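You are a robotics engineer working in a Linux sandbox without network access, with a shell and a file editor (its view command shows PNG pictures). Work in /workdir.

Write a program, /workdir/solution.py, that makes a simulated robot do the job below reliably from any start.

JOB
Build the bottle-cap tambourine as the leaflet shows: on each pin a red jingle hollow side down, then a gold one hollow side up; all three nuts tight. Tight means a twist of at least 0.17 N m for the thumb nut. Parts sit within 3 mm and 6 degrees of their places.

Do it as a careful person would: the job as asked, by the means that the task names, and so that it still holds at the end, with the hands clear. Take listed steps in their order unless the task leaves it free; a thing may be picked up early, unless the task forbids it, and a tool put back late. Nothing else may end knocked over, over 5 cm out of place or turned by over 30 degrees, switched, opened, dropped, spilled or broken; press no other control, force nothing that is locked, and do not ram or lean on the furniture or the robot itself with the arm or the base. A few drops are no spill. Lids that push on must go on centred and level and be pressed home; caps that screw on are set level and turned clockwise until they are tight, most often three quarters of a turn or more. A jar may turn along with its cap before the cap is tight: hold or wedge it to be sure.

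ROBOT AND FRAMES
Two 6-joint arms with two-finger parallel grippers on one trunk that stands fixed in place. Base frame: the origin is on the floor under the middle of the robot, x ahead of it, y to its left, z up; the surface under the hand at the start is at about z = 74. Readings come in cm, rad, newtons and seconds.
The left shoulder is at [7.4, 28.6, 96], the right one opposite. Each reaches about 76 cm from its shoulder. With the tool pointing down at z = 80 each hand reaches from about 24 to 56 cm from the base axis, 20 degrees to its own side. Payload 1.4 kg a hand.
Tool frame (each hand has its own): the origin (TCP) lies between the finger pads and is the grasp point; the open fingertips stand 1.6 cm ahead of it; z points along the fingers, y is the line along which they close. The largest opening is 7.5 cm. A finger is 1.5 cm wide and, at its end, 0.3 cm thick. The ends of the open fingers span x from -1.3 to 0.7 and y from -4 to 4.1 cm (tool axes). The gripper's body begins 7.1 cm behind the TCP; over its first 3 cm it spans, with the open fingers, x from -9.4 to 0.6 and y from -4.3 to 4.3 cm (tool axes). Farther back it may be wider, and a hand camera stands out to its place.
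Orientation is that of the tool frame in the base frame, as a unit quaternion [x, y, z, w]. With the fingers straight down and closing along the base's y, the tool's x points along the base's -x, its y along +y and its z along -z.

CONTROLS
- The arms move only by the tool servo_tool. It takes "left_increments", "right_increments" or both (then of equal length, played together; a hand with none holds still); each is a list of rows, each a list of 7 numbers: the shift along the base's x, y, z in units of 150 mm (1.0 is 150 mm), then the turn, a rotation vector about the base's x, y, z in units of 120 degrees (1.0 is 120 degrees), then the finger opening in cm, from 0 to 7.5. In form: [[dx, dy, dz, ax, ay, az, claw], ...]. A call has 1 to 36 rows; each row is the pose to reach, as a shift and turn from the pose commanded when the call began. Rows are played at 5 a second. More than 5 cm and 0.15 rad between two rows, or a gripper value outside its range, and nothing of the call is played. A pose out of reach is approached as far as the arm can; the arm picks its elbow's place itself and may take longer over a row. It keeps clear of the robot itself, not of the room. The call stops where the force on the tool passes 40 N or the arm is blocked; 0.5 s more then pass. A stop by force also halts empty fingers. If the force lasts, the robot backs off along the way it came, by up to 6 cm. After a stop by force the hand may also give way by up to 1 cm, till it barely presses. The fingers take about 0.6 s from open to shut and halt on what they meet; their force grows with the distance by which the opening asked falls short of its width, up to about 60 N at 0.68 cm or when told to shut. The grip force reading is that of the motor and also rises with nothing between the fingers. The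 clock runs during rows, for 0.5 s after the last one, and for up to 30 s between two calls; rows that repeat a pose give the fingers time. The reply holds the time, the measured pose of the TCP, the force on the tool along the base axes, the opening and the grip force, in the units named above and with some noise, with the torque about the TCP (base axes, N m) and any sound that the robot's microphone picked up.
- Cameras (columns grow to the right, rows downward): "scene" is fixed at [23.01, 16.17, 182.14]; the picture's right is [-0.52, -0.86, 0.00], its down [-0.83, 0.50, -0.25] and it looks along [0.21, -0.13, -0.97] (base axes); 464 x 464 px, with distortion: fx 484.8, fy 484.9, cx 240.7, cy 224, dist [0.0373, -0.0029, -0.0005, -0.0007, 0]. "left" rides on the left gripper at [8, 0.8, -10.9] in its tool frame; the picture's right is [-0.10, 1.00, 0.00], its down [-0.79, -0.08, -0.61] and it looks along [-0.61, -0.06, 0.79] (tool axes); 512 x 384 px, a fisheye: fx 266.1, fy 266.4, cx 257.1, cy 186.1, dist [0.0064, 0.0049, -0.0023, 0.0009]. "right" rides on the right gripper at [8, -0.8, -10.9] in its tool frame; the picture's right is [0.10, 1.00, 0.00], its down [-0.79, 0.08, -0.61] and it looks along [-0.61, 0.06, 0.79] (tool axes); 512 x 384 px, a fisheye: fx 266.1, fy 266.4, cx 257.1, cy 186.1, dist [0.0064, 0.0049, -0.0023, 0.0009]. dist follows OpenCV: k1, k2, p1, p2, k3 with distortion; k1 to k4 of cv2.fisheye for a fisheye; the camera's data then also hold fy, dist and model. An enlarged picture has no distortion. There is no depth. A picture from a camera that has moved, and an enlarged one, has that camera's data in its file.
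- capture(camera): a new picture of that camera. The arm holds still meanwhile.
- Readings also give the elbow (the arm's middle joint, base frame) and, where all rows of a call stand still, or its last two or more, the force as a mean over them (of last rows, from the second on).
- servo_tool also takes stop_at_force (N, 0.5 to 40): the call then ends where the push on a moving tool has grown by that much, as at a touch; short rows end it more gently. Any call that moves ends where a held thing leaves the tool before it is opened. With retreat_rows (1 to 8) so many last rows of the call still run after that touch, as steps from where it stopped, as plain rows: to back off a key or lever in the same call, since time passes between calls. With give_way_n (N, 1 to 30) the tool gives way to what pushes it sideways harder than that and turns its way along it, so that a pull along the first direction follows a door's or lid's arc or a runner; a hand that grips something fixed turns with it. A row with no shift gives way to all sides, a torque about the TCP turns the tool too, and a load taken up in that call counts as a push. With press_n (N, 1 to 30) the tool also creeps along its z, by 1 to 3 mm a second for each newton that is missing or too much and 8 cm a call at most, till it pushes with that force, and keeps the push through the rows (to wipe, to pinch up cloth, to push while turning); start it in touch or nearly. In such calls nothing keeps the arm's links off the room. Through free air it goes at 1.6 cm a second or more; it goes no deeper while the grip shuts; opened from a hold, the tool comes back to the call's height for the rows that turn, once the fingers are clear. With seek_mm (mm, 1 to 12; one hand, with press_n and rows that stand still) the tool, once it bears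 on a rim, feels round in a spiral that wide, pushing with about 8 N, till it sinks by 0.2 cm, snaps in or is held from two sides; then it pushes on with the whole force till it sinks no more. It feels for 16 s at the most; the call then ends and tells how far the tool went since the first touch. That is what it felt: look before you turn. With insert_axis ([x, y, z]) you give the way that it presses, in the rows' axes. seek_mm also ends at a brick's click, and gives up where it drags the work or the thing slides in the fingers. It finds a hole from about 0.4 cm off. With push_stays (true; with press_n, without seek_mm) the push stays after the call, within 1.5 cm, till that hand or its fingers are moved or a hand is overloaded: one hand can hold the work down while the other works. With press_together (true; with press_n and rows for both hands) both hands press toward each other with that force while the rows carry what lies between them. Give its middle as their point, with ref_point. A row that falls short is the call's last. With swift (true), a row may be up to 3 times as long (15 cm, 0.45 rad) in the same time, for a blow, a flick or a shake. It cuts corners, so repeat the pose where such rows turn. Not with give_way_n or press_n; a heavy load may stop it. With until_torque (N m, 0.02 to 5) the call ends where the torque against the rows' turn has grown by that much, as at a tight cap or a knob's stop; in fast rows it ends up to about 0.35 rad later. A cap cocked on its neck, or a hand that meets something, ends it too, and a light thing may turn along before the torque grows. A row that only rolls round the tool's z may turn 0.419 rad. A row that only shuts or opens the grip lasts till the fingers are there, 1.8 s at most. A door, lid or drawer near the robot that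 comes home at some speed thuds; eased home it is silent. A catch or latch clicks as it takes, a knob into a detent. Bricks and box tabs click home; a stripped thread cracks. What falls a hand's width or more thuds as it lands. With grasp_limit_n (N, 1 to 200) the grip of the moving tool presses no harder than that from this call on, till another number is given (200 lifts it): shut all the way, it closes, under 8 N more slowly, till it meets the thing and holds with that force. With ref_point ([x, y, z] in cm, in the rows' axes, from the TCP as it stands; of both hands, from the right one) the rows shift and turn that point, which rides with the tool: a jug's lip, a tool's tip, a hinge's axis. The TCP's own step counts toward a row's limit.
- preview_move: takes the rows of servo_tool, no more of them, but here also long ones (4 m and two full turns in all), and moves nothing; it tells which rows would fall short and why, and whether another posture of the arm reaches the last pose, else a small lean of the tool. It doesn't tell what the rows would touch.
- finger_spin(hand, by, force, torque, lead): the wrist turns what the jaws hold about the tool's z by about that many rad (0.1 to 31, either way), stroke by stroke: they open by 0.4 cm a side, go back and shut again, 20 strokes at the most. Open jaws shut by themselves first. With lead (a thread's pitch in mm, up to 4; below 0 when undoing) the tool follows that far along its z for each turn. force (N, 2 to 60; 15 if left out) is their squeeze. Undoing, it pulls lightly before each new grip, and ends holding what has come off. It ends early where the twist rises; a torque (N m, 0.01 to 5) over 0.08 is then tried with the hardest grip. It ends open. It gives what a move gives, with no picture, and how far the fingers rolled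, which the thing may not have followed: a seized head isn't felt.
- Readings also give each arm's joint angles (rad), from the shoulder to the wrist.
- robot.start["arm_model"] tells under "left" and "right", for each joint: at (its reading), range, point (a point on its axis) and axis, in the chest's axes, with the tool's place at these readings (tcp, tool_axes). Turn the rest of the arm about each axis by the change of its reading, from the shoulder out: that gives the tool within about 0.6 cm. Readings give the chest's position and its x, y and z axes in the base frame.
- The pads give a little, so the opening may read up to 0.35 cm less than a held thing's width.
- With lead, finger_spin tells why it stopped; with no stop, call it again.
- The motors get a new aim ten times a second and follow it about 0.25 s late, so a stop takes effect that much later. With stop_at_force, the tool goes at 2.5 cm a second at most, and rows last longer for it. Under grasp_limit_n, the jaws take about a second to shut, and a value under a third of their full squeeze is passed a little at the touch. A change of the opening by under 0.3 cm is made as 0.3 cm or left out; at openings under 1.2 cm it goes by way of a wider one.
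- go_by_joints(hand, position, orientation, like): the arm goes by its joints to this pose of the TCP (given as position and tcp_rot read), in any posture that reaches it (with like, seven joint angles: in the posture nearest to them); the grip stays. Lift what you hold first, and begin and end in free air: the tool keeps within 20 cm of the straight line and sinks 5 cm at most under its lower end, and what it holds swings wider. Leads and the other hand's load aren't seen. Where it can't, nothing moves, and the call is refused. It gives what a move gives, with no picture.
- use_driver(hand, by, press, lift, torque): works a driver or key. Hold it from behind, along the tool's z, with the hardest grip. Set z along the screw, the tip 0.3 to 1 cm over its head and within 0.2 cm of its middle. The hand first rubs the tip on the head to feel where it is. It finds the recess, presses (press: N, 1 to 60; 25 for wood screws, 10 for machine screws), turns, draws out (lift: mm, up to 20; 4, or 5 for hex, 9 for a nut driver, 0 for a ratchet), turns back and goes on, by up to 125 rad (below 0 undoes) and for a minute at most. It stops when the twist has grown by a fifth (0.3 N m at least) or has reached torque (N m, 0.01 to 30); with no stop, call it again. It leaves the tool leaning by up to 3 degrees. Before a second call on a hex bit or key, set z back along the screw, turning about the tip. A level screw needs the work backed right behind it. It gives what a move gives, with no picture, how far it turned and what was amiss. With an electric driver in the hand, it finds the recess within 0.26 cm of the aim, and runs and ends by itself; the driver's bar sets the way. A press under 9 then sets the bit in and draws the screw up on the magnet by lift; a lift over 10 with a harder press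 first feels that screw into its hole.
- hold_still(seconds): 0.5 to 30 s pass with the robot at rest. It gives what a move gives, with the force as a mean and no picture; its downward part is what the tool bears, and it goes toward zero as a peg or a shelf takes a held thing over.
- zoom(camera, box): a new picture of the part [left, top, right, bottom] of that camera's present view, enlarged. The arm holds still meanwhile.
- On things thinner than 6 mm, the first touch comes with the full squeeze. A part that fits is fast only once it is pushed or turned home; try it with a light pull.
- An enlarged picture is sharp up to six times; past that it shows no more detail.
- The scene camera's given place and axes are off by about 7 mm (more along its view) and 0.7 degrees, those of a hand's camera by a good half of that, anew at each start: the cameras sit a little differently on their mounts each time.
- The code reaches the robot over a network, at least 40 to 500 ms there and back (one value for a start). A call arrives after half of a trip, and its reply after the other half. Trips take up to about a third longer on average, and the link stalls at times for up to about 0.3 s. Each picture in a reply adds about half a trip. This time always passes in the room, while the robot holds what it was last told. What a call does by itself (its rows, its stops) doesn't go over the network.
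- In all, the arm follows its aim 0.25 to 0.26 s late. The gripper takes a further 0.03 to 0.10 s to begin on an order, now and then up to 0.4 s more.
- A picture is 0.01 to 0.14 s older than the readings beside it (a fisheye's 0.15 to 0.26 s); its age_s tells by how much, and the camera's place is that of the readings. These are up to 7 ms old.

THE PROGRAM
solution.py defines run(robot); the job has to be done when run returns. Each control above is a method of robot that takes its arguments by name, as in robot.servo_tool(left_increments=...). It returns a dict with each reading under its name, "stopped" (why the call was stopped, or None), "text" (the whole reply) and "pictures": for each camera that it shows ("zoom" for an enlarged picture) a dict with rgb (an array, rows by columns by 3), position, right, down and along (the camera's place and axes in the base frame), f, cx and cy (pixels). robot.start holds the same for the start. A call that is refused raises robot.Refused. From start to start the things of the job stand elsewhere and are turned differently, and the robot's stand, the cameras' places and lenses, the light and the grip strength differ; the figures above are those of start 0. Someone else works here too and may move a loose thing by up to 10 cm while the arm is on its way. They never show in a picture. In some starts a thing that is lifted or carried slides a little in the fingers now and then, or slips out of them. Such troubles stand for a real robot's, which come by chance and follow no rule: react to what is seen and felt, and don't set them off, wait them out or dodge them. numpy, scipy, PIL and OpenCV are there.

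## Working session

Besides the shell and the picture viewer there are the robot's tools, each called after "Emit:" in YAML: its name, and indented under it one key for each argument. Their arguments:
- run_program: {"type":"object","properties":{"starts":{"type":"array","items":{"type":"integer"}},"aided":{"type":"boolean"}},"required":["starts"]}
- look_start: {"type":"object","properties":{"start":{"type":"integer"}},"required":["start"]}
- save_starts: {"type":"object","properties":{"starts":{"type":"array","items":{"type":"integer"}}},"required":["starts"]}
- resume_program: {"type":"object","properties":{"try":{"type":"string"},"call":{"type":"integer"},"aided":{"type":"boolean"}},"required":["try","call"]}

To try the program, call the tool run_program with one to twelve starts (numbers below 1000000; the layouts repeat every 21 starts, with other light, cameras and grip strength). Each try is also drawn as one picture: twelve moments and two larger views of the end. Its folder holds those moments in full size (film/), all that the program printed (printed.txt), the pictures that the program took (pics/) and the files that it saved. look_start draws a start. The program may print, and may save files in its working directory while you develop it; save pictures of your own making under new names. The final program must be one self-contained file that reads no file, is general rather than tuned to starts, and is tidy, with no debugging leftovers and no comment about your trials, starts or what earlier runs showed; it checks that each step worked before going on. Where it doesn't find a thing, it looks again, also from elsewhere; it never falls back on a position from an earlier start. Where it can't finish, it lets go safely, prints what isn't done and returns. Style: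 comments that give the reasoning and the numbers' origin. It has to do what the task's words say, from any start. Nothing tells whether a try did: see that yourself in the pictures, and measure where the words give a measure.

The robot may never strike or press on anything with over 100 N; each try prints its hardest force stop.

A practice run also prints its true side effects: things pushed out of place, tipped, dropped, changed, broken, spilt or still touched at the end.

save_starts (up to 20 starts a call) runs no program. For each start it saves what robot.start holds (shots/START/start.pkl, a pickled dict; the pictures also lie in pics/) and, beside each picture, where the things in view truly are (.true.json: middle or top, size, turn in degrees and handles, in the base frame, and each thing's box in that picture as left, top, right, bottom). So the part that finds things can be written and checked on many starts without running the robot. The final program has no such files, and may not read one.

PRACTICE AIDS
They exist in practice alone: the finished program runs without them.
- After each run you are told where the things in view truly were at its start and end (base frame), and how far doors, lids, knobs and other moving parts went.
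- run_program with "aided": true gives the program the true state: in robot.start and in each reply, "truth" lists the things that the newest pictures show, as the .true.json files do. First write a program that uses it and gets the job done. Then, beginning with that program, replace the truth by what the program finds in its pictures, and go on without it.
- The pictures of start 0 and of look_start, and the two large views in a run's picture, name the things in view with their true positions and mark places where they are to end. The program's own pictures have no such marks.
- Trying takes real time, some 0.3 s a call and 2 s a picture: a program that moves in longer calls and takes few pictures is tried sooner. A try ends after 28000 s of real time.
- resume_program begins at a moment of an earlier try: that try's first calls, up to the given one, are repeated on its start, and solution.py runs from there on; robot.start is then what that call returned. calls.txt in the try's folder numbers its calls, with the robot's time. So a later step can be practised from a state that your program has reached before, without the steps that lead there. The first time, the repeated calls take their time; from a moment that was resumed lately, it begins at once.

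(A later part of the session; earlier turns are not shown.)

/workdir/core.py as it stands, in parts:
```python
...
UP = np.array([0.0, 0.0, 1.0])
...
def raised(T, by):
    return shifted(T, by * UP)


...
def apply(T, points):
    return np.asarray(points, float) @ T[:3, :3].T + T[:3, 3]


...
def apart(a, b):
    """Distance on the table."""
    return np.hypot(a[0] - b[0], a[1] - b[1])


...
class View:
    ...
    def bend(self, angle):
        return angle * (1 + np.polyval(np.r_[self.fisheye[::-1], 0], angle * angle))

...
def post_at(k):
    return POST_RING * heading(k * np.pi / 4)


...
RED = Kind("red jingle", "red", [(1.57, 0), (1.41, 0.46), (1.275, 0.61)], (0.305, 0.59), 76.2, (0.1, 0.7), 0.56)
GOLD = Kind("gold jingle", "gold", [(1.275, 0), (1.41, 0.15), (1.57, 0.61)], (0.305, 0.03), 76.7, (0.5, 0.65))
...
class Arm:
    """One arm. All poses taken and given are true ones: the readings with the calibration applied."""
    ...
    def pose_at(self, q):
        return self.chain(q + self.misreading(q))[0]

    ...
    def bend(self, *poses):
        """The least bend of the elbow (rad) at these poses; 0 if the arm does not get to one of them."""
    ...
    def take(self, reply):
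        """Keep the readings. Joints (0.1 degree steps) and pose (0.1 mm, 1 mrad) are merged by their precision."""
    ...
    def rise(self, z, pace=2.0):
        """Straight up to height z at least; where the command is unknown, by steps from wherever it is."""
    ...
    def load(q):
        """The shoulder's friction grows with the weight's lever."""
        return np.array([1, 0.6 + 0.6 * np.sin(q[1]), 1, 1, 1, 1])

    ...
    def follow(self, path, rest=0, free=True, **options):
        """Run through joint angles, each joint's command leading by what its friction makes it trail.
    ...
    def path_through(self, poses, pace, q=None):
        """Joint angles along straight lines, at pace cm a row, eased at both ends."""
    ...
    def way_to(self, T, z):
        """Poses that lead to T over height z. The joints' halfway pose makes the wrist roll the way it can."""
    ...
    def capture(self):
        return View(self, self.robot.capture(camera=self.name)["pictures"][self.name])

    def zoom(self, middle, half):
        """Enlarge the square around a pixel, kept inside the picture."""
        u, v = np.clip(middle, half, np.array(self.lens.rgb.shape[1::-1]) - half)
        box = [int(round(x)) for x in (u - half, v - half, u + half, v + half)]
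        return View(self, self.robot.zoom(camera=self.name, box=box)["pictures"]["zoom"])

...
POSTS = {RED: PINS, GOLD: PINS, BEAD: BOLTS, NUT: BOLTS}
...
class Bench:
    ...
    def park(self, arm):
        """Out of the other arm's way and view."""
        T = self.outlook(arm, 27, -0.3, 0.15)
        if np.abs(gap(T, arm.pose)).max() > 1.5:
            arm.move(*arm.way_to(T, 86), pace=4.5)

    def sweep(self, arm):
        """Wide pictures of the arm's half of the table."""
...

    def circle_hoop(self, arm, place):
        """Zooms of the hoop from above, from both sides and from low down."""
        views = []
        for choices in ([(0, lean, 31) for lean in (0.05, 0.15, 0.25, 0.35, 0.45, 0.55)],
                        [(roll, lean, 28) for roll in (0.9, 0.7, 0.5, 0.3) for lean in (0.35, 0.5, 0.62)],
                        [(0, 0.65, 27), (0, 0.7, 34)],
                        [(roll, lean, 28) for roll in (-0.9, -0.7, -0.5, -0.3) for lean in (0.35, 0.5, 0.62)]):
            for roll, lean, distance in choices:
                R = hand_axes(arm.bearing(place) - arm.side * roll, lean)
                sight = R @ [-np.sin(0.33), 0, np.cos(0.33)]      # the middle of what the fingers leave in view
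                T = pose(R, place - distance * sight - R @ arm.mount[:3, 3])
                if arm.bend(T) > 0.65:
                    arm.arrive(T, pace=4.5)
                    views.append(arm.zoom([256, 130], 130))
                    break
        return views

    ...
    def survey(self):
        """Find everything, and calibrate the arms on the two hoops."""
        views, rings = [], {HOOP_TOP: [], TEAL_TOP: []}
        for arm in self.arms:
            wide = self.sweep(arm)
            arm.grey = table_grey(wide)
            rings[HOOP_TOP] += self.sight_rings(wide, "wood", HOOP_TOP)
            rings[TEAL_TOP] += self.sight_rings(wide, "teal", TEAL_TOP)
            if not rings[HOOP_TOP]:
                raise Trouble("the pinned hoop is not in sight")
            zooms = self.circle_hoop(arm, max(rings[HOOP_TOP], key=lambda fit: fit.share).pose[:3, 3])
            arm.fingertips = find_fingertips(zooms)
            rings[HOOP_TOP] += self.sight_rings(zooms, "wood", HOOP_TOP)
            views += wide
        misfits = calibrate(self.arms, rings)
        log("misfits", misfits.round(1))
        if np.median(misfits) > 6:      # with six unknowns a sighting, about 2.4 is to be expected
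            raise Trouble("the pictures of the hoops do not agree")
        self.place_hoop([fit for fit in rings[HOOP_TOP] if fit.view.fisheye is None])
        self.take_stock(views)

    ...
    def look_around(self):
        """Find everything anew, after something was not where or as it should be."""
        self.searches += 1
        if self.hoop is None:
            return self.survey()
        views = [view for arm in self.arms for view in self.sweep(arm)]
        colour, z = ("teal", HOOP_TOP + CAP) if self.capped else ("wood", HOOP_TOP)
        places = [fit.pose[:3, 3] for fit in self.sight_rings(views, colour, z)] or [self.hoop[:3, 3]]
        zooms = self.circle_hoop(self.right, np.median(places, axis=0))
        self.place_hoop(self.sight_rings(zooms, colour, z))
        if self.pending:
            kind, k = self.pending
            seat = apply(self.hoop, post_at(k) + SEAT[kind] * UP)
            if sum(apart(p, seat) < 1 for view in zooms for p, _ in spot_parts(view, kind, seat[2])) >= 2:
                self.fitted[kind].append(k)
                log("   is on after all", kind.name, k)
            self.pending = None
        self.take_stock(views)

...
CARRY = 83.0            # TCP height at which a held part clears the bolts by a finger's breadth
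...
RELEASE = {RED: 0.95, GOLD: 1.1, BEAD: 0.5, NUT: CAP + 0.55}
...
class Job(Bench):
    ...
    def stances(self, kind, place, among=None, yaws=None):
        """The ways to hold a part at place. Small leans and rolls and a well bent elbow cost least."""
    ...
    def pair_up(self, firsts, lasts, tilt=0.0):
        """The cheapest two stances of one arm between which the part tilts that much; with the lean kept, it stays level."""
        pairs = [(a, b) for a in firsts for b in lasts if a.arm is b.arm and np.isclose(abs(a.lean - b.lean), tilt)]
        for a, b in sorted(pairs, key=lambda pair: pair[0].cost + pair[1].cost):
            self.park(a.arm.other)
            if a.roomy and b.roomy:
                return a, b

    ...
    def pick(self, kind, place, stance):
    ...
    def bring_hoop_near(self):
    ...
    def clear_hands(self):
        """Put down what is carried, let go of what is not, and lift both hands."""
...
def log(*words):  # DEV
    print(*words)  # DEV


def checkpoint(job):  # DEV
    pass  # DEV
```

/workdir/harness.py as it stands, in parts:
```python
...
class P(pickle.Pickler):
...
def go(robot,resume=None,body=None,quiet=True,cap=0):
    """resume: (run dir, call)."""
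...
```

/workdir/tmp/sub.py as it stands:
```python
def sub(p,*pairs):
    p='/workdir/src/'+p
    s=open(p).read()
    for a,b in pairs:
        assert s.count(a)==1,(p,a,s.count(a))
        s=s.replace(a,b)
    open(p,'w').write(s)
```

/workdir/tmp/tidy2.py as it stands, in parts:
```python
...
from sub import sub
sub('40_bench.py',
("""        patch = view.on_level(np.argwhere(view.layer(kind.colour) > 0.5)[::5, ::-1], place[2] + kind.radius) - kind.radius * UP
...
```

View /workdir/tmp/m.png

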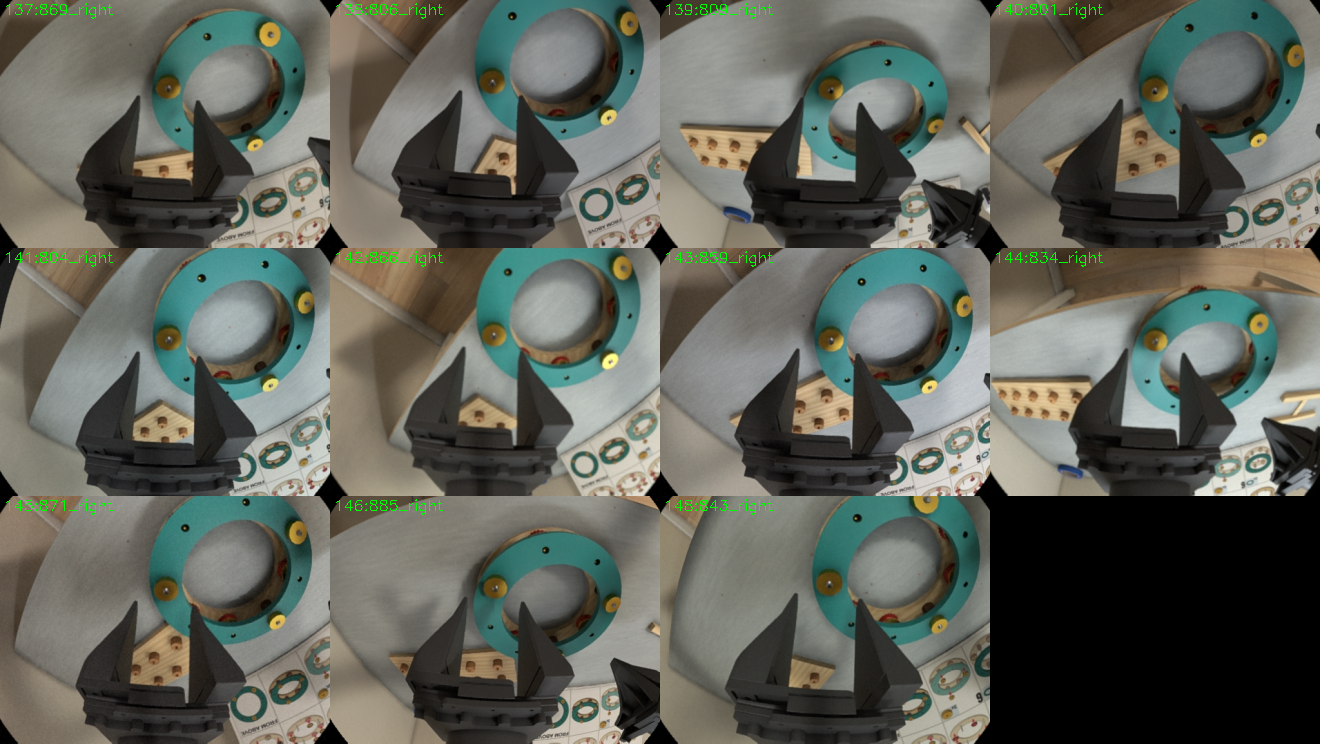

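```bash
cd /workdir && cat lg.sh harness.py tape.py; ls runs/030_start119 runs/028_start105
```

```text
#!/bin/bash
# lg.sh start from to [extra filter]
D=$(ls -d /workdir/runs/*_start$1 | tail -1); echo "== $D"
awk -v a=$2 -v b=$3 '{n=substr($1,2)+0} n>=a&&n<=b' $D/log.txt | grep -vE "checkpoint|\] (red jingle|gold jingle|teal|nut|bead) \[|${4:-xxxx}" | cut -c1-${W:-130} | tr -s ' '
"""Development only: taping, checkpoints and resuming."""
import sys; sys.path.insert(0,'/workdir')
import pickle, io, traceback, numpy as np, core
from tape import Tape, End
np.set_printoptions(precision=2,suppress=True,linewidth=200)
KINDS=lambda:{k.name:k for k in vars(core).values() if isinstance(k,core.Kind)}
class P(pickle.Pickler):
    def persistent_id(s,o):
        if isinstance(o,Tape): return 'robot'
        if isinstance(o,core.Kind): return o.name
class U(pickle.Unpickler):
    def persistent_load(s,i): return s.robot if i=='robot' else KINDS()[i]
def _getstate(v):
    d=dict(v.__dict__); d['layers']={}; return d
core.View.__getstate__=_getstate
def load(path,robot):
    u=U(open(path,'rb')); u.robot=robot; return u.load()
def go(robot,resume=None,body=None,quiet=True,cap=0):
    """resume: (run dir, call)."""
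    tape=Tape(robot); tape.cap=cap; base=resume[1] if resume else 0
    lf=open('log.txt','w')
    def log(*w):
        print('[%d]'%(base+tape.i),*w,file=lf,flush=True)
        if not quiet: print(*w)
    def checkpoint(job):
        with open('ck_%d.pkl'%(base+tape.i),'wb') as f: P(f).dump(job)
        log('checkpoint')
    core.log=log; core.checkpoint=checkpoint
    job=load('/workdir/runs/%s/ck_%d.pkl'%resume,tape) if resume else core.Job(tape)
    with open('ck_start.pkl','wb') as f: P(f).dump(job)
    try: (body or core.Job.build)(job)
    except End: log('CAP'); print('cap')
    except Exception:
        log(traceback.format_exc()); print(traceback.format_exc().strip().split('\n')[-1][:200])
    return job
def offline(d,body=None,upto=None,quiet=True,keep=lambda f:True):
    """Replay a run's tape through the present code; returns the job and all fits made."""
    tape=Tape(None,d+'/tape.pkl',upto or 0); fits=[]
    init=core.Fit.__init__
    def spy(s,view,shape,*a,**k):
        init(s,view,shape,*a,**k); s.shape=shape; s.call=tape.i; s.args=(a,k); s.model=[e for e in shape(core.inverse(s.local)[:3,3])]
        for o in fits[-3:]:
            if o.view is not view: o.view.layers={}
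        if keep(s): fits.append(s)
    core.Fit.__init__=spy; core.log=(lambda *w:None) if quiet else (lambda *w:print('[%d]'%tape.i,*w))
    job=load(d+'/ck_start.pkl',tape)
    try: (body or core.Job.build)(job)
    except End: pass
    except Exception: traceback.print_exc()
    core.Fit.__init__=init
    return job,fits
"""Development only: record the calls of a try, and replay them to rebuild the program's state."""
import pickle, cv2, numpy as np, time, os
def pack(r):
    r=dict(r); ps={}
    for k,p in r.get('pictures',{}).items():
        p=dict(p); p['rgb']=cv2.imencode('.png',p['rgb'],[cv2.IMWRITE_PNG_COMPRESSION,1])[1].tobytes(); ps[k]=p
    r['pictures']=ps; return r
def unpack(r):
    r=dict(r); ps={}
    for k,p in r.get('pictures',{}).items():
        p=dict(p); p['rgb']=cv2.imdecode(np.frombuffer(p['rgb'],np.uint8),1); ps[k]=p
    r['pictures']=ps; return r
def read(path):
    out=[]
    with open(path,'rb') as f:
        while True:
            try: out.append(pickle.load(f))
            except Exception: return out
class End(BaseException): pass
class Tape:
    def __init__(s,robot,old=None,n=0,out='tape.pkl'):
        s.robot=robot; s.Refused=robot.Refused if robot else type('Refused',(Exception,),{})
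        s.old=read(old) if old else None; s.n=(n or len(s.old)-1) if old else 0; s.i=0
        s.f=open(out,'wb') if robot else None
        s.start=unpack(s.old[0][2]) if old else robot.start
        s.put(('start',{},pack(s.start))); s.warned=0; s.cap=0; s.wall0=0; s.t=0
    def put(s,e):
        if s.f: pickle.dump(e,s.f); s.f.flush()
    def __getattr__(s,name):
        if name.startswith('_'): raise AttributeError(name)
        def call(**kw):
            s.i+=1
            if s.i<=s.n:
                e=s.old[s.i]
                if e[0]!=name: print('TAPE MISMATCH',s.i,e[0],name); raise End()
                s.put(e)
                if isinstance(e[2],str): raise s.Refused(e[2])
                r=unpack(e[2])
            else:
                if not s.robot: raise End()
                try: r=getattr(s.robot,name)(**kw)
                except s.Refused as x:
                    s.put((name,kw,str(x))); raise
                s.put((name,kw,dict(pack(r),wall=os.fstat(s.f.fileno()).st_mtime)))
                s.wall0=s.wall0 or os.fstat(s.f.fileno()).st_mtime
                if s.cap and os.fstat(s.f.fileno()).st_mtime-s.wall0>s.cap*60: raise End()
            s.t=r.get('t',s.t)
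            if r.get('truth'): s.truth=r['truth']
            return r
        return call
runs/028_start105:
calls.txt
ck_105.pkl
ck_124.pkl
ck_139.pkl
ck_155.pkl
ck_172.pkl
ck_188.pkl
ck_210.pkl
ck_228.pkl
ck_246.pkl
ck_264.pkl
ck_286.pkl
ck_310.pkl
ck_339.pkl
ck_34.pkl
ck_446.pkl
ck_475.pkl
ck_583.pkl
ck_612.pkl
ck_62.pkl
ck_720.pkl
ck_80.pkl
ck_start.pkl
film
film.png
log.txt
pics
printed.txt
solution.py
tape.pkl

runs/030_start119:
calls.txt
ck_105.pkl
ck_122.pkl
ck_137.pkl
ck_153.pkl
ck_168.pkl
ck_185.pkl
ck_204.pkl
ck_227.pkl
ck_246.pkl
ck_265.pkl
ck_286.pkl
ck_295.pkl
ck_355.pkl
ck_363.pkl
ck_42.pkl
ck_443.pkl
ck_550.pkl
ck_586.pkl
ck_693.pkl
ck_72.pkl
ck_724.pkl
ck_832.pkl
ck_89.pkl
ck_start.pkl
film
film.png
log.txt
pics
printed.txt
solution.py
tape.pkl
```

```bash
cd /workdir && for f in $(grep -l -E "left the tool|not in the fingers" runs/*/log.txt 2>/dev/null); do echo "== $f $(( $(echo $f | sed 's/.*start//; s/\/.*//') % 21 ))"; grep -E " from \[|teal t|slide|TROUBLE" $f | grep -B1 -E "left the tool|not in the fingers" | cut -c1-150 | tr -s ' ' | head -4; done; ls runs/*/log.txt | wc -l; grep -l -E "gold jingle from" runs/*/log.txt | wc -l
```

```text
== runs/021_start7/log.txt 7
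== runs/026_start29/log.txt 8
[262] bead from [47.5 15. 74. ] left lean 0.0 roll 0.0 t 534.2
[269] TROUBLE a bead the bead is not in the fingers as it should be
== runs/026_start30/log.txt 9
[45] red jingle from [ 56.4 -12.92 76.2 ] right lean 0.3 roll 0.0 t 87.0
[57] TROUBLE a red jingle stopped in row 10 (right hand): the held thing left the tool; the commanded pose is now the measured one
== runs/026_start35/log.txt 14
[34] nut from [ 70.69 -19.65 74. ] right lean 0.7 roll 0.0 t 67.6
[39] TROUBLE pre stopped in row 4 (right hand): the held thing left the tool; the commanded pose is now the measured one
--
[289] bead from [47.58 24.53 74. ] left lean 0.0 roll 0.0 t 630.6
== runs/026_start37/log.txt 16
[256] bead from [56.38 6.56 74. ] left lean 0.4 roll 0.0 t 135.4
[263] TROUBLE a bead the bead is not in the fingers as it should be
== runs/028_start115/log.txt 10
[37] nut from [29.48 11.18 74. ] left lean 0.0 roll 0.0 t 37.2
[44] TROUBLE a red jingle stopped in row 5 (left hand): the held thing left the tool; the commanded pose is now the measured one
--
[587] nut from [55.77 -9.16 74. ] right lean 0.3 roll 0.0 t 1170.1
== runs/028_start116/log.txt 11
[708] nut from [ 33.22 -38.69 74. ] right lean 0.0 roll 1.5 t 1497.8
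[715] TROUBLE a nut stopped in row 5 (right hand): the held thing left the tool; the commanded pose is now the measured one
== runs/030_start119/log.txt 14
[286] teal t 605.2
[295] TROUBLE ['the teal hoop'] stopped in row 6 (left hand): the held thing left the tool; the commanded pose is now the measured one 
== runs/030_start123/log.txt 18
[355] nut from [ 49.37 -16.25 74. ] right lean 0.0 roll 0.0 t 842.3
[492] TROUBLE ['tightening a nut'] stopped in row 4 (right hand): the held thing left the tool; the commanded pose is now the measured one 
[508] TROUBLE ['tightening a nut'] the left arm fell short 
[556] TROUBLE ['tightening a nut'] stopped in row 1 (right hand): the held thing left the tool; the commanded pose is now the measured one 
== runs/030_start125/log.txt 20
[349] nut from [28.82 -3.7 74. ] right lean 0.9 roll 0.5 t 548.8
[368] TROUBLE ['a nut'] stopped in row 1 (right hand): the held thing left the tool; the commanded pose is now the measured one 
85
47
```

```bash
cd /workdir && cp solution.py tmp/final_v1.py && cat > tmp/sub_circle.py <<'EOF'
import sys; sys.path.insert(0,'/workdir/tmp')
from sub import sub
sub('40_bench.py',
('''    def circle_hoop(self, arm, place):
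        """Zooms of the hoop from above, from both sides and from low down."""
''','''    def circle_round(self, arm, place, half=130):
        """Zooms of a place from above, from both sides and from low down; by default they take in a whole hoop."""
'''),
("views.append(arm.zoom([256, 130], 130))","views.append(arm.zoom([256, 100], half))"),
("zooms = self.circle_hoop(arm, max(","zooms = self.circle_round(arm, max("),
("zooms = self.circle_hoop(self.right,","zooms = self.circle_round(self.right,"))
EOF
python3 tmp/sub_circle.py && ./build.sh && cat > drops.py <<'EOF'
"""Development only: let go of parts on purpose in mid-carry."""
import numpy as np, core
from core import *
def drop(job,kind,rng,k=None,share=None):
    k=rng.choice([k for k in POSTS[kind] if k not in job.fitted[kind]]) if k is None else k
    lasts=[b for b in job.stances(kind,apply(job.hoop,post_at(k)+RELEASE[kind]*UP)) if b.lean<=0.5 and b.arm.bend(raised(b.pose,5))>0.62]
    cands=[p for p in job.loose[kind]]
    for i in rng.permutation(len(cands)):
        place=cands[i]; plan=job.pair_up(job.stances(kind,place),lasts)
        if plan: break
    else: return None
    arm=plan[0].arm
    job.pick(kind,place,plan[0])
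    path=arm.path_through(arm.way_to(raised(plan[1].pose,4),CARRY),3.5)
    cut=int(len(path)*(rng.uniform(0.15,0.8) if share is None else share))
    rows=arm.rows
    def opened(poses):
        r=rows(poses)
        for i,row in enumerate(next(iter(r.values()))):
            if i>=cut: row[6]=4.2
        return r
    arm.rows=opened
    try: arm.follow(path[:cut+5])
    finally: del arm.rows
    arm.opening=4.2; job.carried=None
    core.log('DROPPED',kind.name,'row',cut,'of',len(path),arm.pose_at(path[cut])[:3,3])
    arm.rise(CARRY+2)
    return place
EOF
cat > solution.py <<'EOF'
import sys; sys.path.insert(0,'/workdir')
import harness, core, drops, numpy as np, pickle
from core import *
def body(job):
    rng=np.random.default_rng(int(abs(job.left.q0).sum()*1e4))
    job.survey(); job.bring_hoop_near()
    for kind in (RED,GOLD,RED,GOLD,RED,GOLD):
        try: drops.drop(job,kind,rng)
        except Trouble as t: core.log('TROUBLE',t); job.clear_hands()
    core.checkpoint(job)
    tape=job.left.robot; seen={}
    views=[]
    for arm in job.arms: views+=job.sweep(arm)
    zooms=job.circle_round(job.right,job.hoop[:3,3])
    r=tape.capture(camera='scene')
    things=[t for t in r['truth'] if 'jingle' in t['name']]
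    core.log('truth',r['truth'])
    close=[]
    for t in things:
        p=np.array(t['middle'])
        if min(np.linalg.norm(p-g-0.3*UP) for g in job.pegs)>0.6:
            core.log('stray',t)
            arm=min(job.arms,key=lambda a:apart(p,a.base)); job.park(arm.other)
            try: close.append((t,job.circle_round(arm,p+rng.normal(0,0.5,3),60)))
            except Trouble as e: core.log('TROUBLE',e); job.clear_hands()
    with open('data.pkl','wb') as f: harness.P(f).dump((job,views,zooms,r['truth'],close))
def run(robot):
    harness.go(robot,body=body,cap=45)
EOF
ls shots | head -3; python3 - <<'EOF'
import json,glob
f=glob.glob('/workdir/shots/*/pics/*scene*.true.json')[0]; d=json.load(open(f)); print(type(d), str(d)[:700])
EOF
```

```text
0
1
10
<class 'dict'> {'time_s': 0.0, 'things': [{'name': 'pinned hoop', 'centre': [55.8, 6.4, 76.6], 'size': [20.0, 20.0, 5.3], 'yaw': 96.0, 'tilt': 0, 'foot_top_z': [74.0, 79.3], 'box': [157, 207, 252, 263]}, {'name': 'teal hoop', 'centre': [46.5, 32.8, 75.9], 'size': [20.0, 20.0, 0.9], 'yaw': -88.0, 'tilt': 0, 'foot_top_z': [75.5, 76.4], 'box': [123, 269, 242, 329]}, {'name': 'red jingle', 'centre': [41.0, -10.3, 76.5], 'size': [3.2, 3.2, 0.6], 'yaw': -88.0, 'tilt': 0, 'foot_top_z': [76.2, 76.8], 'box': [290, 212, 304, 220]}, {'name': 'gold jingle', 'centre': [46.6, -10.2, 77.0], 'size': [3.2, 3.2, 0.7], 'yaw': -88.0, 'tilt': 0, 'foot_top_z': [76.7, 77.3], 'box': [266, 207, 281, 214]}, {'name': 'red jingle', '
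```

```bash
cd /workdir && cat > solution.py <<'EOF'
import sys; sys.path.insert(0,'/workdir')
import harness, core, drops, numpy as np, pickle
from core import *
def body(job):
    rng=np.random.default_rng(int(abs(job.left.q0).sum()*1e4))
    job.survey(); job.bring_hoop_near()
    for kind in (RED,GOLD,RED,GOLD,RED,GOLD):
        try: drops.drop(job,kind,rng)
        except Trouble as t: core.log('TROUBLE',t); job.clear_hands()
    core.checkpoint(job)
    tape=job.left.robot; seen={}; take=Arm.capture
    def note():
        tr=tape.__dict__.get('truth',[])
        if isinstance(tr,dict): tr=tr.get('things') or [t for v in tr.values() for t in v]
        for t in tr: seen[t['name'],tuple(np.round(t['centre'],0))]=t
    def capture(s):
        v=take(s); note(); return v
    Arm.capture=capture
    views=[]
    for arm in job.arms: views+=job.sweep(arm)
    zooms=job.circle_round(job.right,job.hoop[:3,3])
    close=[]
    for t in list(seen.values()):
        p=np.array(t['centre'])
        if 'jingle' in t['name'] and min(np.linalg.norm(p-g-0.3*UP) for g in job.pegs)>0.8:
            core.log('stray',t)
            arm=min(job.arms,key=lambda a:apart(p,a.base)); job.park(arm.other)
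            try: close.append((t,job.circle_round(arm,p+rng.normal(0,0.5,3),60)))
            except Trouble as e: core.log('TROUBLE',e); job.clear_hands()
    with open('data.pkl','wb') as f: harness.P(f).dump((job,views,zooms,list(seen.values()),close))
def run(robot):
    harness.go(robot,body=body,cap=45)
EOF
grep -l truth runs/00*/solution.py | head -2; grep -h -m3 "truth" runs/00[2-5]*/solution.py | head -5
```

```text
runs/003_start0/solution.py
runs/005_start17/solution.py
    print(r['text']); print({k:v for k,v in r.items() if k not in('pictures','text','truth')})
    hoop=[t for t in robot.start['truth'] if t['name']=='pinned hoop'][0]; c=np.array(hoop['centre'])
    hoop=[t for t in robot.start['truth'] if t['name']=='pinned hoop'][0]; c=np.array(hoop['centre'])
    hoop=[t for t in robot.start['truth'] if t['name']=='pinned hoop'][0]; c=np.array(hoop['centre'])
```

Emit:
run_program:
  starts: [191,192,193,194,195,196,197,198,199,200]
  aided: true

```text
start 191: the program ran to its end; ended at 254 s after 114 calls; force stops 0; side effects: none; picture: runs/032_start191/film.png
truly, at the start (base frame, cm): pinned hoop middle [47.2, 4.2, 76.6], turned -81.0 degrees; teal hoop middle [49.8, 28.9, 75.9], turned -91.0 degrees; red jingle middle [48.5, -14.8, 76.5], turned -88.0 degrees; gold jingle middle [54.1, -14.6, 77.0], turned -88.0 degrees; red jingle middle [48.7, -20.0, 76.5], turned -65.0 degrees; gold jingle middle [54.3, -19.8, 77.0], turned -65.0 degrees; red jingle middle [48.9, -25.2, 76.5], turned -42.0 degrees; gold jingle middle [54.5, -25.0, 77.0], turned -42.0 degrees; red jingle middle [49.1, -30.4, 76.5], turned -19.0 degrees; gold jingle middle [54.7, -30.2, 77.0], turned -19.0 degrees; red jingle middle [49.3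, -35.6, 76.5], turned 4.0 degrees; gold jingle middle [54.9, -35.4, 77.0], turned 4.0 degrees; spacer bead middle [34.3, 26.6, 75.1], turned 158.0 degrees; spacer bead middle [47.6, 43.1, 75.1], turned 81.0 degrees; spacer bead middle [31.4, -3.7, 75.1], turned -160.0 degrees; thumb nut middle [68.5, -33.6, 74.4], turned -40.0 degrees
truly, at the end (base frame, cm): pinned hoop middle [44.2, -0.8, 76.6], turned -80.0 degrees; teal hoop middle [49.8, 28.9, 75.9], turned -91.0 degrees; red jingle middle [47.5, -15.0, 76.4], turned -87.0 degrees; gold jingle middle [51.7, -15.7, 75.5], turned -94.0 degrees; red jingle middle [44.9, 1.6, 74.3], turned -38.0 degrees; gold jingle middle [51.8, -19.2, 75.5], turned -56.0 degrees; red jingle middle [52.7, -13.2, 76.3], turned -42.0 degrees; gold jingle middle [54.4, -25.0, 77.0], turned -41.0 degrees; red jingle middle [49.0, -30.4, 76.5], turned -19.0 degrees; gold jingle middle [54.6, -30.3, 77.0], turned -17.0 degrees; red jingle middle [49.2, -35.6, 76.5], turned 4.0 degrees; gold jingle middle [55.1, -27.2, 76.6], turned 2.0 degrees; spacer bead middle [34.3, 26.6, 75.1], turned 158.0 degrees; spacer bead middle [47.6, 43.1, 75.1], turned 81.0 degrees; spacer bead middle [31.4, -3.7, 75.1], turned -160.0 degrees; thumb nut middle [68.5, -33.6, 74.4], turned -40.0 degrees
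core.Trouble: the left arm cannot reach [30.5 25.  95. ]

start 192: the program ran to its end; ended at 545 s after 211 calls; force stops 0; side effects: none; picture: runs/032_start192/film.png
truly, at the start (base frame, cm): pinned hoop middle [55.8, 6.4, 76.6], turned 96.0 degrees; teal hoop middle [46.5, 32.8, 75.9], turned -88.0 degrees; red jingle middle [41.0, -10.3, 76.5], turned -88.0 degrees; gold jingle middle [46.6, -10.2, 77.0], turned -88.0 degrees; red jingle middle [41.2, -15.5, 76.5], turned -65.0 degrees; gold jingle middle [46.8, -15.4, 77.0], turned -65.0 degrees; red jingle middle [41.3, -20.7, 76.5], turned -42.0 degrees; gold jingle middle [46.9, -20.6, 77.0], turned -42.0 degrees; red jingle middle [41.5, -25.9, 76.5], turned -19.0 degrees; gold jingle middle [47.0, -25.8, 77.0], turned -19.0 degrees; red jingle middle [41.6, -31.1, 76.5], turned 4.0 degrees; gold jingle middle [47.2, -31.0, 77.0], turned 4.0 degrees; spacer bead middle [41.8, 14.2, 75.1], turned -58.0 degrees; spacer bead middle [36.4, 10.9, 75.1], turned 178.0 degrees; spacer bead middle [30.6, 45.2, 75.1], turned 145.0 degrees; thumb nut middle [28.5, -18.2, 74.4], turned -94.0 degrees
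truly, at the end (base frame, cm): pinned hoop middle [38.8, 3.4, 76.6], turned 95.0 degrees; teal hoop middle [46.5, 32.8, 75.9], turned -88.0 degrees; red jingle middle [39.3, 1.3, 74.3], turned -79.0 degrees; gold jingle middle [46.6, -10.2, 77.0], turned -88.0 degrees; red jingle middle [41.1, -15.5, 76.5], turned -65.0 degrees; gold jingle middle [46.7, -15.4, 77.0], turned -65.0 degrees; red jingle middle [41.3, -20.7, 76.5], turned -42.0 degrees; gold jingle middle [45.6, -19.8, 76.5], turned -53.0 degrees; red jingle middle [42.2, -25.3, 76.4], turned -26.0 degrees; gold jingle middle [43.3, -18.2, 75.5], turned -2.0 degrees; red jingle middle [41.6, -31.1, 76.5], turned 4.0 degrees; gold jingle middle [43.5, -13.5, 75.5], turned 21.0 degrees; spacer bead middle [35.6, 19.5, 75.1], turned -52.0 degrees; spacer bead middle [32.4, -10.2, 75.1], turned 152.0 degrees; spacer bead middle [30.6, 45.2, 75.1], turned 145.0 degrees; thumb nut middle [28.5, -18.2, 74.4], turned -94.0 degrees

start 193: the program ran to its end; ended at 497 s after 232 calls; force stops 0; side effects: none; picture: runs/032_start193/film.png
truly, at the start (base frame, cm): pinned hoop middle [48.1, 12.4, 76.6], turned 8.0 degrees; teal hoop middle [50.9, 38.2, 75.9], turned -105.0 degrees; red jingle middle [46.5, -12.5, 76.5], turned -83.0 degrees; gold jingle middle [52.1, -11.9, 77.0], turned -83.0 degrees; red jingle middle [47.1, -17.7, 76.5], turned -60.0 degrees; gold jingle middle [52.7, -17.0, 77.0], turned -60.0 degrees; red jingle middle [47.7, -22.9, 76.5], turned -37.0 degrees; gold jingle middle [53.3, -22.2, 77.0], turned -37.0 degrees; red jingle middle [48.3, -28.0, 76.5], turned -14.0 degrees; gold jingle middle [53.9, -27.4, 77.0], turned -14.0 degrees; red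 jingle middle [48.9, -33.2, 76.5], turned 9.0 degrees; gold jingle middle [54.5, -32.5, 77.0], turned 9.0 degrees; spacer bead middle [27.8, 33.4, 75.1], turned -11.0 degrees; spacer bead middle [32.9, 22.7, 75.1], turned 77.0 degrees; spacer bead middle [32.9, 0.6, 75.1], turned 95.0 degrees; thumb nut middle [47.5, -44.4, 74.4], turned 165.0 degrees
truly, at the end (base frame, cm): pinned hoop middle [39.9, 3.2, 76.6], turned 7.0 degrees; teal hoop middle [50.9, 38.2, 75.9], turned -105.0 degrees; red jingle middle [38.0, -2.3, 75.0], turned -62.0 degrees; gold jingle middle [39.3, 2.5, 74.3], turned -60.0 degrees; red jingle middle [47.1, -17.7, 76.5], turned -60.0 degrees; gold jingle middle [52.6, -17.0, 77.0], turned -60.0 degrees; red jingle middle [47.7, -22.8, 76.5], turned -37.0 degrees; gold jingle middle [51.9, -22.3, 76.5], turned -55.0 degrees; red jingle middle [48.2, -27.1, 76.4], turned -9.0 degrees; gold jingle middle [55.8, -11.1, 75.0], turned -16.0 degrees; red jingle middle [48.9, -33.2, 76.5], turned 9.0 degrees; gold jingle middle [54.5, -32.5, 77.0], turned 9.0 degrees; spacer bead middle [27.8, 33.4, 75.1], turned -11.0 degrees; spacer bead middle [32.9, 22.7, 75.1], turned 77.0 degrees; spacer bead middle [30.2, -9.3, 75.1], turned 89.0 degrees; thumb nut middle [47.5, -44.4, 74.4], turned 165.0 degrees

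start 194: the program ran to its end; ended at 253 s after 114 calls; force stops 0; side effects: none; picture: runs/032_start194/film.png
truly, at the start (base frame, cm): pinned hoop middle [52.7, 5.6, 76.6], turned 111.0 degrees; teal hoop middle [54.3, 31.6, 75.9], turned -97.0 degrees; red jingle middle [44.3, -18.7, 76.5], turned -114.0 degrees; gold jingle middle [49.4, -21.0, 77.0], turned -114.0 degrees; red jingle middle [42.2, -23.5, 76.5], turned -91.0 degrees; gold jingle middle [47.3, -25.8, 77.0], turned -91.0 degrees; red jingle middle [40.0, -28.2, 76.5], turned -68.0 degrees; gold jingle middle [45.1, -30.5, 77.0], turned -68.0 degrees; red jingle middle [37.9, -32.9, 76.5], turned -45.0 degrees; gold jingle middle [43.0, -35.2, 77.0], turned -45.0 degrees; red jingle middle [35.7, -37.7, 76.5], turned -22.0 degrees; gold jingle middle [40.8, -40.0, 77.0], turned -22.0 degrees; spacer bead middle [31.7, 13.5, 75.1], turned 80.0 degrees; spacer bead middle [32.6, 2.9, 75.1], turned -74.0 degrees; spacer bead middle [37.3, 26.7, 75.1], turned 40.0 degrees; thumb nut middle [53.7, -47.5, 74.4], turned 44.0 degrees
truly, at the end (base frame, cm): pinned hoop middle [44.6, -4.1, 76.6], turned 112.0 degrees; teal hoop middle [54.3, 31.6, 75.9], turned -97.0 degrees; red jingle middle [43.3, -19.0, 76.4], turned -114.0 degrees; gold jingle middle [49.4, -18.4, 75.5], turned -74.0 degrees; red jingle middle [44.7, -5.8, 74.3], turned 81.0 degrees; gold jingle middle [47.2, -25.7, 77.0], turned -91.0 degrees; red jingle middle [40.0, -28.2, 76.5], turned -68.0 degrees; gold jingle middle [52.9, -9.2, 75.2], turned -43.0 degrees; red jingle middle [40.9, -32.0, 75.5], turned -100.0 degrees; gold jingle middle [43.0, -35.1, 77.0], turned -46.0 degrees;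 red jingle middle [35.7, -37.7, 76.5], turned -22.0 degrees; gold jingle middle [42.0, -37.6, 76.6], turned -31.0 degrees; spacer bead middle [31.7, 13.5, 75.1], turned 80.0 degrees; spacer bead middle [32.6, 2.9, 75.1], turned -74.0 degrees; spacer bead middle [37.3, 26.7, 75.1], turned 40.0 degrees; thumb nut middle [53.7, -47.5, 74.4], turned 44.0 degrees
core.Trouble: the left arm cannot reach [30.5 25.  95. ]

start 195: the program ran to its end; ended at 101 s after 46 calls; force stops 0; side effects: none; picture: runs/032_start195/film.png
truly, at the start (base frame, cm): pinned hoop middle [53.2, 0.0, 76.6], turned 90.0 degrees; teal hoop middle [45.4, 25.5, 75.9], turned -61.0 degrees; red jingle middle [39.3, -21.0, 76.5], turned -89.0 degrees; gold jingle middle [44.9, -21.0, 77.0], turned -89.0 degrees; red jingle middle [39.4, -26.2, 76.5], turned -66.0 degrees; gold jingle middle [45.0, -26.2, 77.0], turned -66.0 degrees; red jingle middle [39.4, -31.4, 76.5], turned -43.0 degrees; gold jingle middle [45.0, -31.4, 77.0], turned -43.0 degrees; red jingle middle [39.5, -36.6, 76.5], turned -20.0 degrees; gold jingle middle [45.1, -36.6, 77.0], turned -20.0 degrees; red jingle middle [39.6, -41.8, 76.5], turned 3.0 degrees; gold jingle middle [45.2, -41.8, 77.0], turned 3.0 degrees; spacer bead middle [37.5, -0.7, 75.1], turned 148.0 degrees; spacer bead middle [28.4, 12.0, 75.1], turned -65.0 degrees; spacer bead middle [27.7, 44.9, 75.1], turned 78.0 degrees; thumb nut middle [31.8, -15.2, 74.4], turned -144.0 degrees
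truly, at the end (base frame, cm): pinned hoop middle [53.2, 0.0, 76.6], turned 90.0 degrees; teal hoop middle [45.4, 25.5, 75.9], turned -61.0 degrees; red jingle middle [39.3, -21.0, 76.5], turned -89.0 degrees; gold jingle middle [44.9, -21.0, 77.0], turned -89.0 degrees; red jingle middle [39.4, -26.2, 76.5], turned -66.0 degrees; gold jingle middle [45.0, -26.2, 77.0], turned -66.0 degrees; red jingle middle [39.4, -31.4, 76.5], turned -43.0 degrees; gold jingle middle [45.0, -31.4, 77.0], turned -43.0 degrees; red jingle middle [39.5, -36.6, 76.5], turned -20.0 degrees; gold jingle middle [45.1, -36.6, 77.0], turned -20.0 degrees; red jingle middle [39.6, -41.8, 76.5], turned 3.0 degrees; gold jingle middle [45.2, -41.8, 77.0], turned 3.0 degrees; spacer bead middle [36.2, 4.5, 75.1], turned 150.0 degrees; spacer bead middle [28.4, 12.0, 75.1], turned -65.0 degrees; spacer bead middle [27.7, 44.9, 75.1], turned 78.0 degrees; thumb nut middle [31.8, -15.2, 74.4], turned -144.0 degrees
core.Trouble: no bead is at [38. -1.]

start 196: the program ran to its end; ended at 487 s after 205 calls; force stops 0; side effects: none; picture: runs/032_start196/film.png
truly, at the start (base frame, cm): pinned hoop middle [43.4, -4.0, 76.6], turned 0.0 degrees; teal hoop middle [36.8, 26.0, 75.9], turned -90.0 degrees; red jingle middle [39.0, -27.0, 76.5], turned -101.0 degrees; gold jingle middle [44.5, -28.1, 77.0], turned -101.0 degrees; red jingle middle [38.0, -32.1, 76.5], turned -78.0 degrees; gold jingle middle [43.5, -33.2, 77.0], turned -78.0 degrees; red jingle middle [37.0, -37.2, 76.5], turned -55.0 degrees; gold jingle middle [42.5, -38.3, 77.0], turned -55.0 degrees; red jingle middle [35.9, -42.3, 76.5], turned -32.0 degrees; gold jingle middle [41.4,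 -43.4, 77.0], turned -32.0 degrees; red jingle middle [34.9, -47.4, 76.5], turned -9.0 degrees; gold jingle middle [40.4, -48.5, 77.0], turned -9.0 degrees; spacer bead middle [27.3, 3.1, 75.1], turned 46.0 degrees; spacer bead middle [25.3, 11.1, 75.1], turned -53.0 degrees; spacer bead middle [21.1, 8.1, 75.1], turned -74.0 degrees; thumb nut middle [28.3, -15.2, 74.4], turned -66.0 degrees
truly, at the end (base frame, cm): pinned hoop middle [43.4, -4.0, 76.6], turned 0.0 degrees; teal hoop middle [36.8, 26.0, 75.9], turned -90.0 degrees; red jingle middle [39.8, -26.7, 76.4], turned -97.0 degrees; gold jingle middle [44.4, -28.1, 77.0], turned -101.0 degrees; red jingle middle [51.3, -12.0, 74.8], turned -53.0 degrees; gold jingle middle [42.8, -21.3, 74.3], turned 138.0 degrees; red jingle middle [36.9, -37.2, 76.5], turned -55.0 degrees; gold jingle middle [43.4, -25.5, 75.5], turned -45.0 degrees; red jingle middle [35.9, -42.3, 76.5], turned -32.0 degrees; gold jingle middle [46.7, -35.7, 75.0], turned -37.0 degrees; red jingle middle [40.9, -32.8, 75.5], turned 151.0 degrees; gold jingle middle [40.4, -48.5, 77.0], turned -9.0 degrees; spacer bead middle [27.3, 3.1, 75.1], turned 46.0 degrees; spacer bead middle [25.3, 11.1, 75.1], turned -53.0 degrees; spacer bead middle [21.1, 8.1, 75.1], turned -74.0 degrees; thumb nut middle [28.3, -15.2, 74.4], turned -66.0 degrees

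start 197: the program ran to its end; ended at 408 s after 190 calls; force stops 0; side effects: none; picture: runs/032_start197/film.png
truly, at the start (base frame, cm): pinned hoop middle [42.0, 7.8, 76.6], turned 166.0 degrees; teal hoop middle [50.3, 34.9, 75.9], turned -80.0 degrees; red jingle middle [46.9, -16.9, 76.5], turned -84.0 degrees; gold jingle middle [52.4, -16.3, 77.0], turned -84.0 degrees; red jingle middle [47.4, -22.1, 76.5], turned -61.0 degrees; gold jingle middle [53.0, -21.5, 77.0], turned -61.0 degrees; red jingle middle [48.0, -27.3, 76.5], turned -38.0 degrees; gold jingle middle [53.6, -26.7, 77.0], turned -38.0 degrees; red jingle middle [48.6, -32.4, 76.5], turned -15.0 degrees; gold jingle middle [54.1, -31.8, 77.0], turned -15.0 degrees; red jingle middle [49.1, -37.6, 76.5], turned 8.0 degrees; gold jingle middle [54.7, -37.0, 77.0], turned 8.0 degrees; spacer bead middle [40.7, 51.4, 75.1], turned -64.0 degrees; spacer bead middle [31.0, 35.6, 75.1], turned -162.0 degrees; spacer bead middle [57.9, 6.5, 75.1], turned -142.0 degrees; thumb nut middle [38.0, -26.5, 74.4], turned -45.0 degrees
truly, at the end (base frame, cm): pinned hoop middle [41.4, 1.0, 76.6], turned 166.0 degrees; teal hoop middle [50.3, 34.9, 75.9], turned -80.0 degrees; red jingle middle [46.9, -16.9, 76.5], turned -84.0 degrees; gold jingle middle [52.5, -16.3, 77.0], turned -85.0 degrees; red jingle middle [47.8, -15.7, 76.5], turned -48.0 degrees; gold jingle middle [53.0, -21.5, 77.0], turned -61.0 degrees; red jingle middle [48.0, -27.3, 76.5], turned -38.0 degrees; gold jingle middle [47.2, -3.0, 75.2], turned -83.0 degrees; red jingle middle [48.5, -32.4, 76.5], turned -18.0 degrees; gold jingle middle [52.8, -31.9, 76.6], turned -30.0 degrees; red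 jingle middle [51.3, -27.1, 76.3], turned 26.0 degrees; gold jingle middle [56.5, -15.4, 74.9], turned 63.0 degrees; spacer bead middle [40.7, 51.4, 75.1], turned -64.0 degrees; spacer bead middle [31.0, 35.6, 75.1], turned -162.0 degrees; spacer bead middle [57.9, 6.5, 75.1], turned -142.0 degrees; thumb nut middle [38.0, -26.5, 74.4], turned -45.0 degrees

start 198: the program ran to its end; ended at 414 s after 186 calls; force stops 0; side effects: none; picture: runs/032_start198/film.png
truly, at the start (base frame, cm): pinned hoop middle [50.5, 5.1, 76.6], turned -87.0 degrees; teal hoop middle [57.4, 38.0, 75.9], turned -47.0 degrees; red jingle middle [56.6, -12.2, 76.5], turned -117.0 degrees; gold jingle middle [61.6, -14.7, 77.0], turned -117.0 degrees; red jingle middle [54.3, -16.8, 76.5], turned -94.0 degrees; gold jingle middle [59.3, -19.4, 77.0], turned -94.0 degrees; red jingle middle [51.9, -21.4, 76.5], turned -71.0 degrees; gold jingle middle [56.9, -24.0, 77.0], turned -71.0 degrees; red jingle middle [49.6, -26.1, 76.5], turned -48.0 degrees; gold jingle middle [54.5, -28.6, 77.0], turned -48.0 degrees; red jingle middle [47.2, -30.7, 76.5], turned -25.0 degrees; gold jingle middle [52.2, -33.3, 77.0], turned -25.0 degrees; spacer bead middle [60.4, 19.7, 75.1], turned -166.0 degrees; spacer bead middle [35.3, 20.7, 75.1], turned 42.0 degrees; spacer bead middle [36.1, 13.8, 75.1], turned 164.0 degrees; thumb nut middle [49.4, -45.2, 74.4], turned 145.0 degrees
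truly, at the end (base frame, cm): pinned hoop middle [42.9, -0.2, 76.6], turned -87.0 degrees; teal hoop middle [57.4, 38.0, 75.9], turned -47.0 degrees; red jingle middle [56.6, -12.2, 76.5], turned -117.0 degrees; gold jingle middle [54.9, -5.2, 74.3], turned -105.0 degrees; red jingle middle [53.3, -17.0, 76.4], turned -89.0 degrees; gold jingle middle [56.9, -20.0, 75.5], turned -93.0 degrees; red jingle middle [50.1, 2.5, 75.2], turned -92.0 degrees; gold jingle middle [56.9, -24.0, 77.0], turned -71.0 degrees; red jingle middle [49.5, -26.1, 76.5], turned -48.0 degrees; gold jingle middle [49.4, -3.5, 75.2], turned -18.0 degrees; red jingle middle [45.4, -17.6, 74.3], turned 139.0 degrees; gold jingle middle [52.1, -33.2, 77.0], turned -25.0 degrees; spacer bead middle [60.4, 19.7, 75.1], turned -166.0 degrees; spacer bead middle [35.3, 20.7, 75.1], turned 42.0 degrees; spacer bead middle [36.1, 13.8, 75.1], turned 164.0 degrees; thumb nut middle [49.4, -45.2, 74.4], turned 145.0 degrees

start 199: the program ran to its end; ended at 497 s after 235 calls; force stops 0; side effects: none; picture: runs/032_start199/film.png
truly, at the start (base frame, cm): pinned hoop middle [48.2, 12.6, 76.6], turned -168.0 degrees; teal hoop middle [47.9, 41.0, 75.9], turned -73.0 degrees; red jingle middle [37.2, -11.8, 76.5], turned -71.0 degrees; gold jingle middle [42.5, -10.0, 77.0], turned -71.0 degrees; red jingle middle [38.8, -16.7, 76.5], turned -48.0 degrees; gold jingle middle [44.1, -14.9, 77.0], turned -48.0 degrees; red jingle middle [40.5, -21.6, 76.5], turned -25.0 degrees; gold jingle middle [45.8, -19.9, 77.0], turned -25.0 degrees; red jingle middle [42.1, -26.6, 76.5], turned -2.0 degrees; gold jingle middle [47.4, -24.8, 77.0], turned -2.0 degrees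; red jingle middle [43.8, -31.5, 76.5], turned 21.0 degrees; gold jingle middle [49.1, -29.7, 77.0], turned 21.0 degrees; spacer bead middle [30.3, 34.0, 75.1], turned 30.0 degrees; spacer bead middle [29.4, 54.9, 75.1], turned 86.0 degrees; spacer bead middle [29.9, 26.8, 75.1], turned -124.0 degrees; thumb nut middle [28.0, -5.8, 74.4], turned 156.0 degrees
truly, at the end (base frame, cm): pinned hoop middle [38.6, 4.3, 76.6], turned -168.0 degrees; teal hoop middle [47.9, 41.0, 75.9], turned -73.0 degrees; red jingle middle [37.1, -11.8, 76.5], turned -72.0 degrees; gold jingle middle [40.3, -8.7, 75.5], turned -69.0 degrees; red jingle middle [42.5, -3.9, 75.2], turned -30.0 degrees; gold jingle middle [42.4, 2.9, 74.3], turned -28.0 degrees; red jingle middle [42.7, -18.3, 75.5], turned -22.0 degrees; gold jingle middle [45.7, -19.9, 77.0], turned -26.0 degrees; red jingle middle [41.4, -14.6, 75.5], turned -127.0 degrees; gold jingle middle [44.4, -25.6, 75.5], turned -145.0 degrees; red jingle middle [43.7, -31.5, 76.5], turned 21.0 degrees; gold jingle middle [49.0, -29.7, 77.0], turned 21.0 degrees; spacer bead middle [30.3, 34.0, 75.1], turned 30.0 degrees; spacer bead middle [29.4, 54.9, 75.1], turned 86.0 degrees; spacer bead middle [29.9, 26.8, 75.1], turned -124.0 degrees; thumb nut middle [28.0, -5.8, 74.4], turned 156.0 degrees

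start 200: the program ran to its end; ended at 502 s after 208 calls; force stops 0; side effects: none; picture: runs/032_start200/film.png
truly, at the start (base frame, cm): pinned hoop middle [52.9, -0.2, 76.6], turned 94.0 degrees; teal hoop middle [42.9, 24.0, 75.9], turned -94.0 degrees; red jingle middle [55.1, -16.7, 76.5], turned -98.0 degrees; gold jingle middle [60.6, -17.5, 77.0], turned -98.0 degrees; red jingle middle [54.4, -21.9, 76.5], turned -75.0 degrees; gold jingle middle [59.9, -22.6, 77.0], turned -75.0 degrees; red jingle middle [53.7, -27.0, 76.5], turned -52.0 degrees; gold jingle middle [59.2, -27.8, 77.0], turned -52.0 degrees; red jingle middle [53.0, -32.2, 76.5], turned -29.0 degrees; gold jingle middle [58.5, -32.9, 77.0], turned -29.0 degrees; red jingle middle [52.3, -37.3, 76.5], turned -6.0 degrees; gold jingle middle [57.8, -38.1, 77.0], turned -6.0 degrees; spacer bead middle [28.5, 41.1, 75.1], turned 44.0 degrees; spacer bead middle [31.6, 49.5, 75.1], turned 88.0 degrees; spacer bead middle [40.0, 39.1, 75.1], turned 78.0 degrees; thumb nut middle [31.1, -16.8, 74.4], turned 163.0 degrees
truly, at the end (base frame, cm): pinned hoop middle [46.1, -4.2, 76.6], turned 93.0 degrees; teal hoop middle [42.9, 24.0, 75.9], turned -94.0 degrees; red jingle middle [55.2, -16.7, 76.5], turned -98.0 degrees; gold jingle middle [60.6, -17.5, 77.0], turned -98.0 degrees; red jingle middle [53.4, -22.0, 76.4], turned -77.0 degrees; gold jingle middle [51.2, -17.6, 75.2], turned 180.0 degrees; red jingle middle [53.6, -27.0, 76.5], turned -52.0 degrees; gold jingle middle [59.2, -27.8, 77.0], turned -51.0 degrees; red jingle middle [52.9, -32.2, 76.5], turned -29.0 degrees; gold jingle middle [46.5, -15.9, 74.3], turned -6.0 degrees; red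 jingle middle [54.9, -30.0, 75.5], turned 0.0 degrees; gold jingle middle [57.2, -26.9, 76.6], turned -147.0 degrees; spacer bead middle [28.5, 41.1, 75.1], turned 44.0 degrees; spacer bead middle [31.6, 49.5, 75.1], turned 88.0 degrees; spacer bead middle [40.0, 39.1, 75.1], turned 78.0 degrees; thumb nut middle [31.1, -16.8, 74.4], turned 163.0 degrees
```

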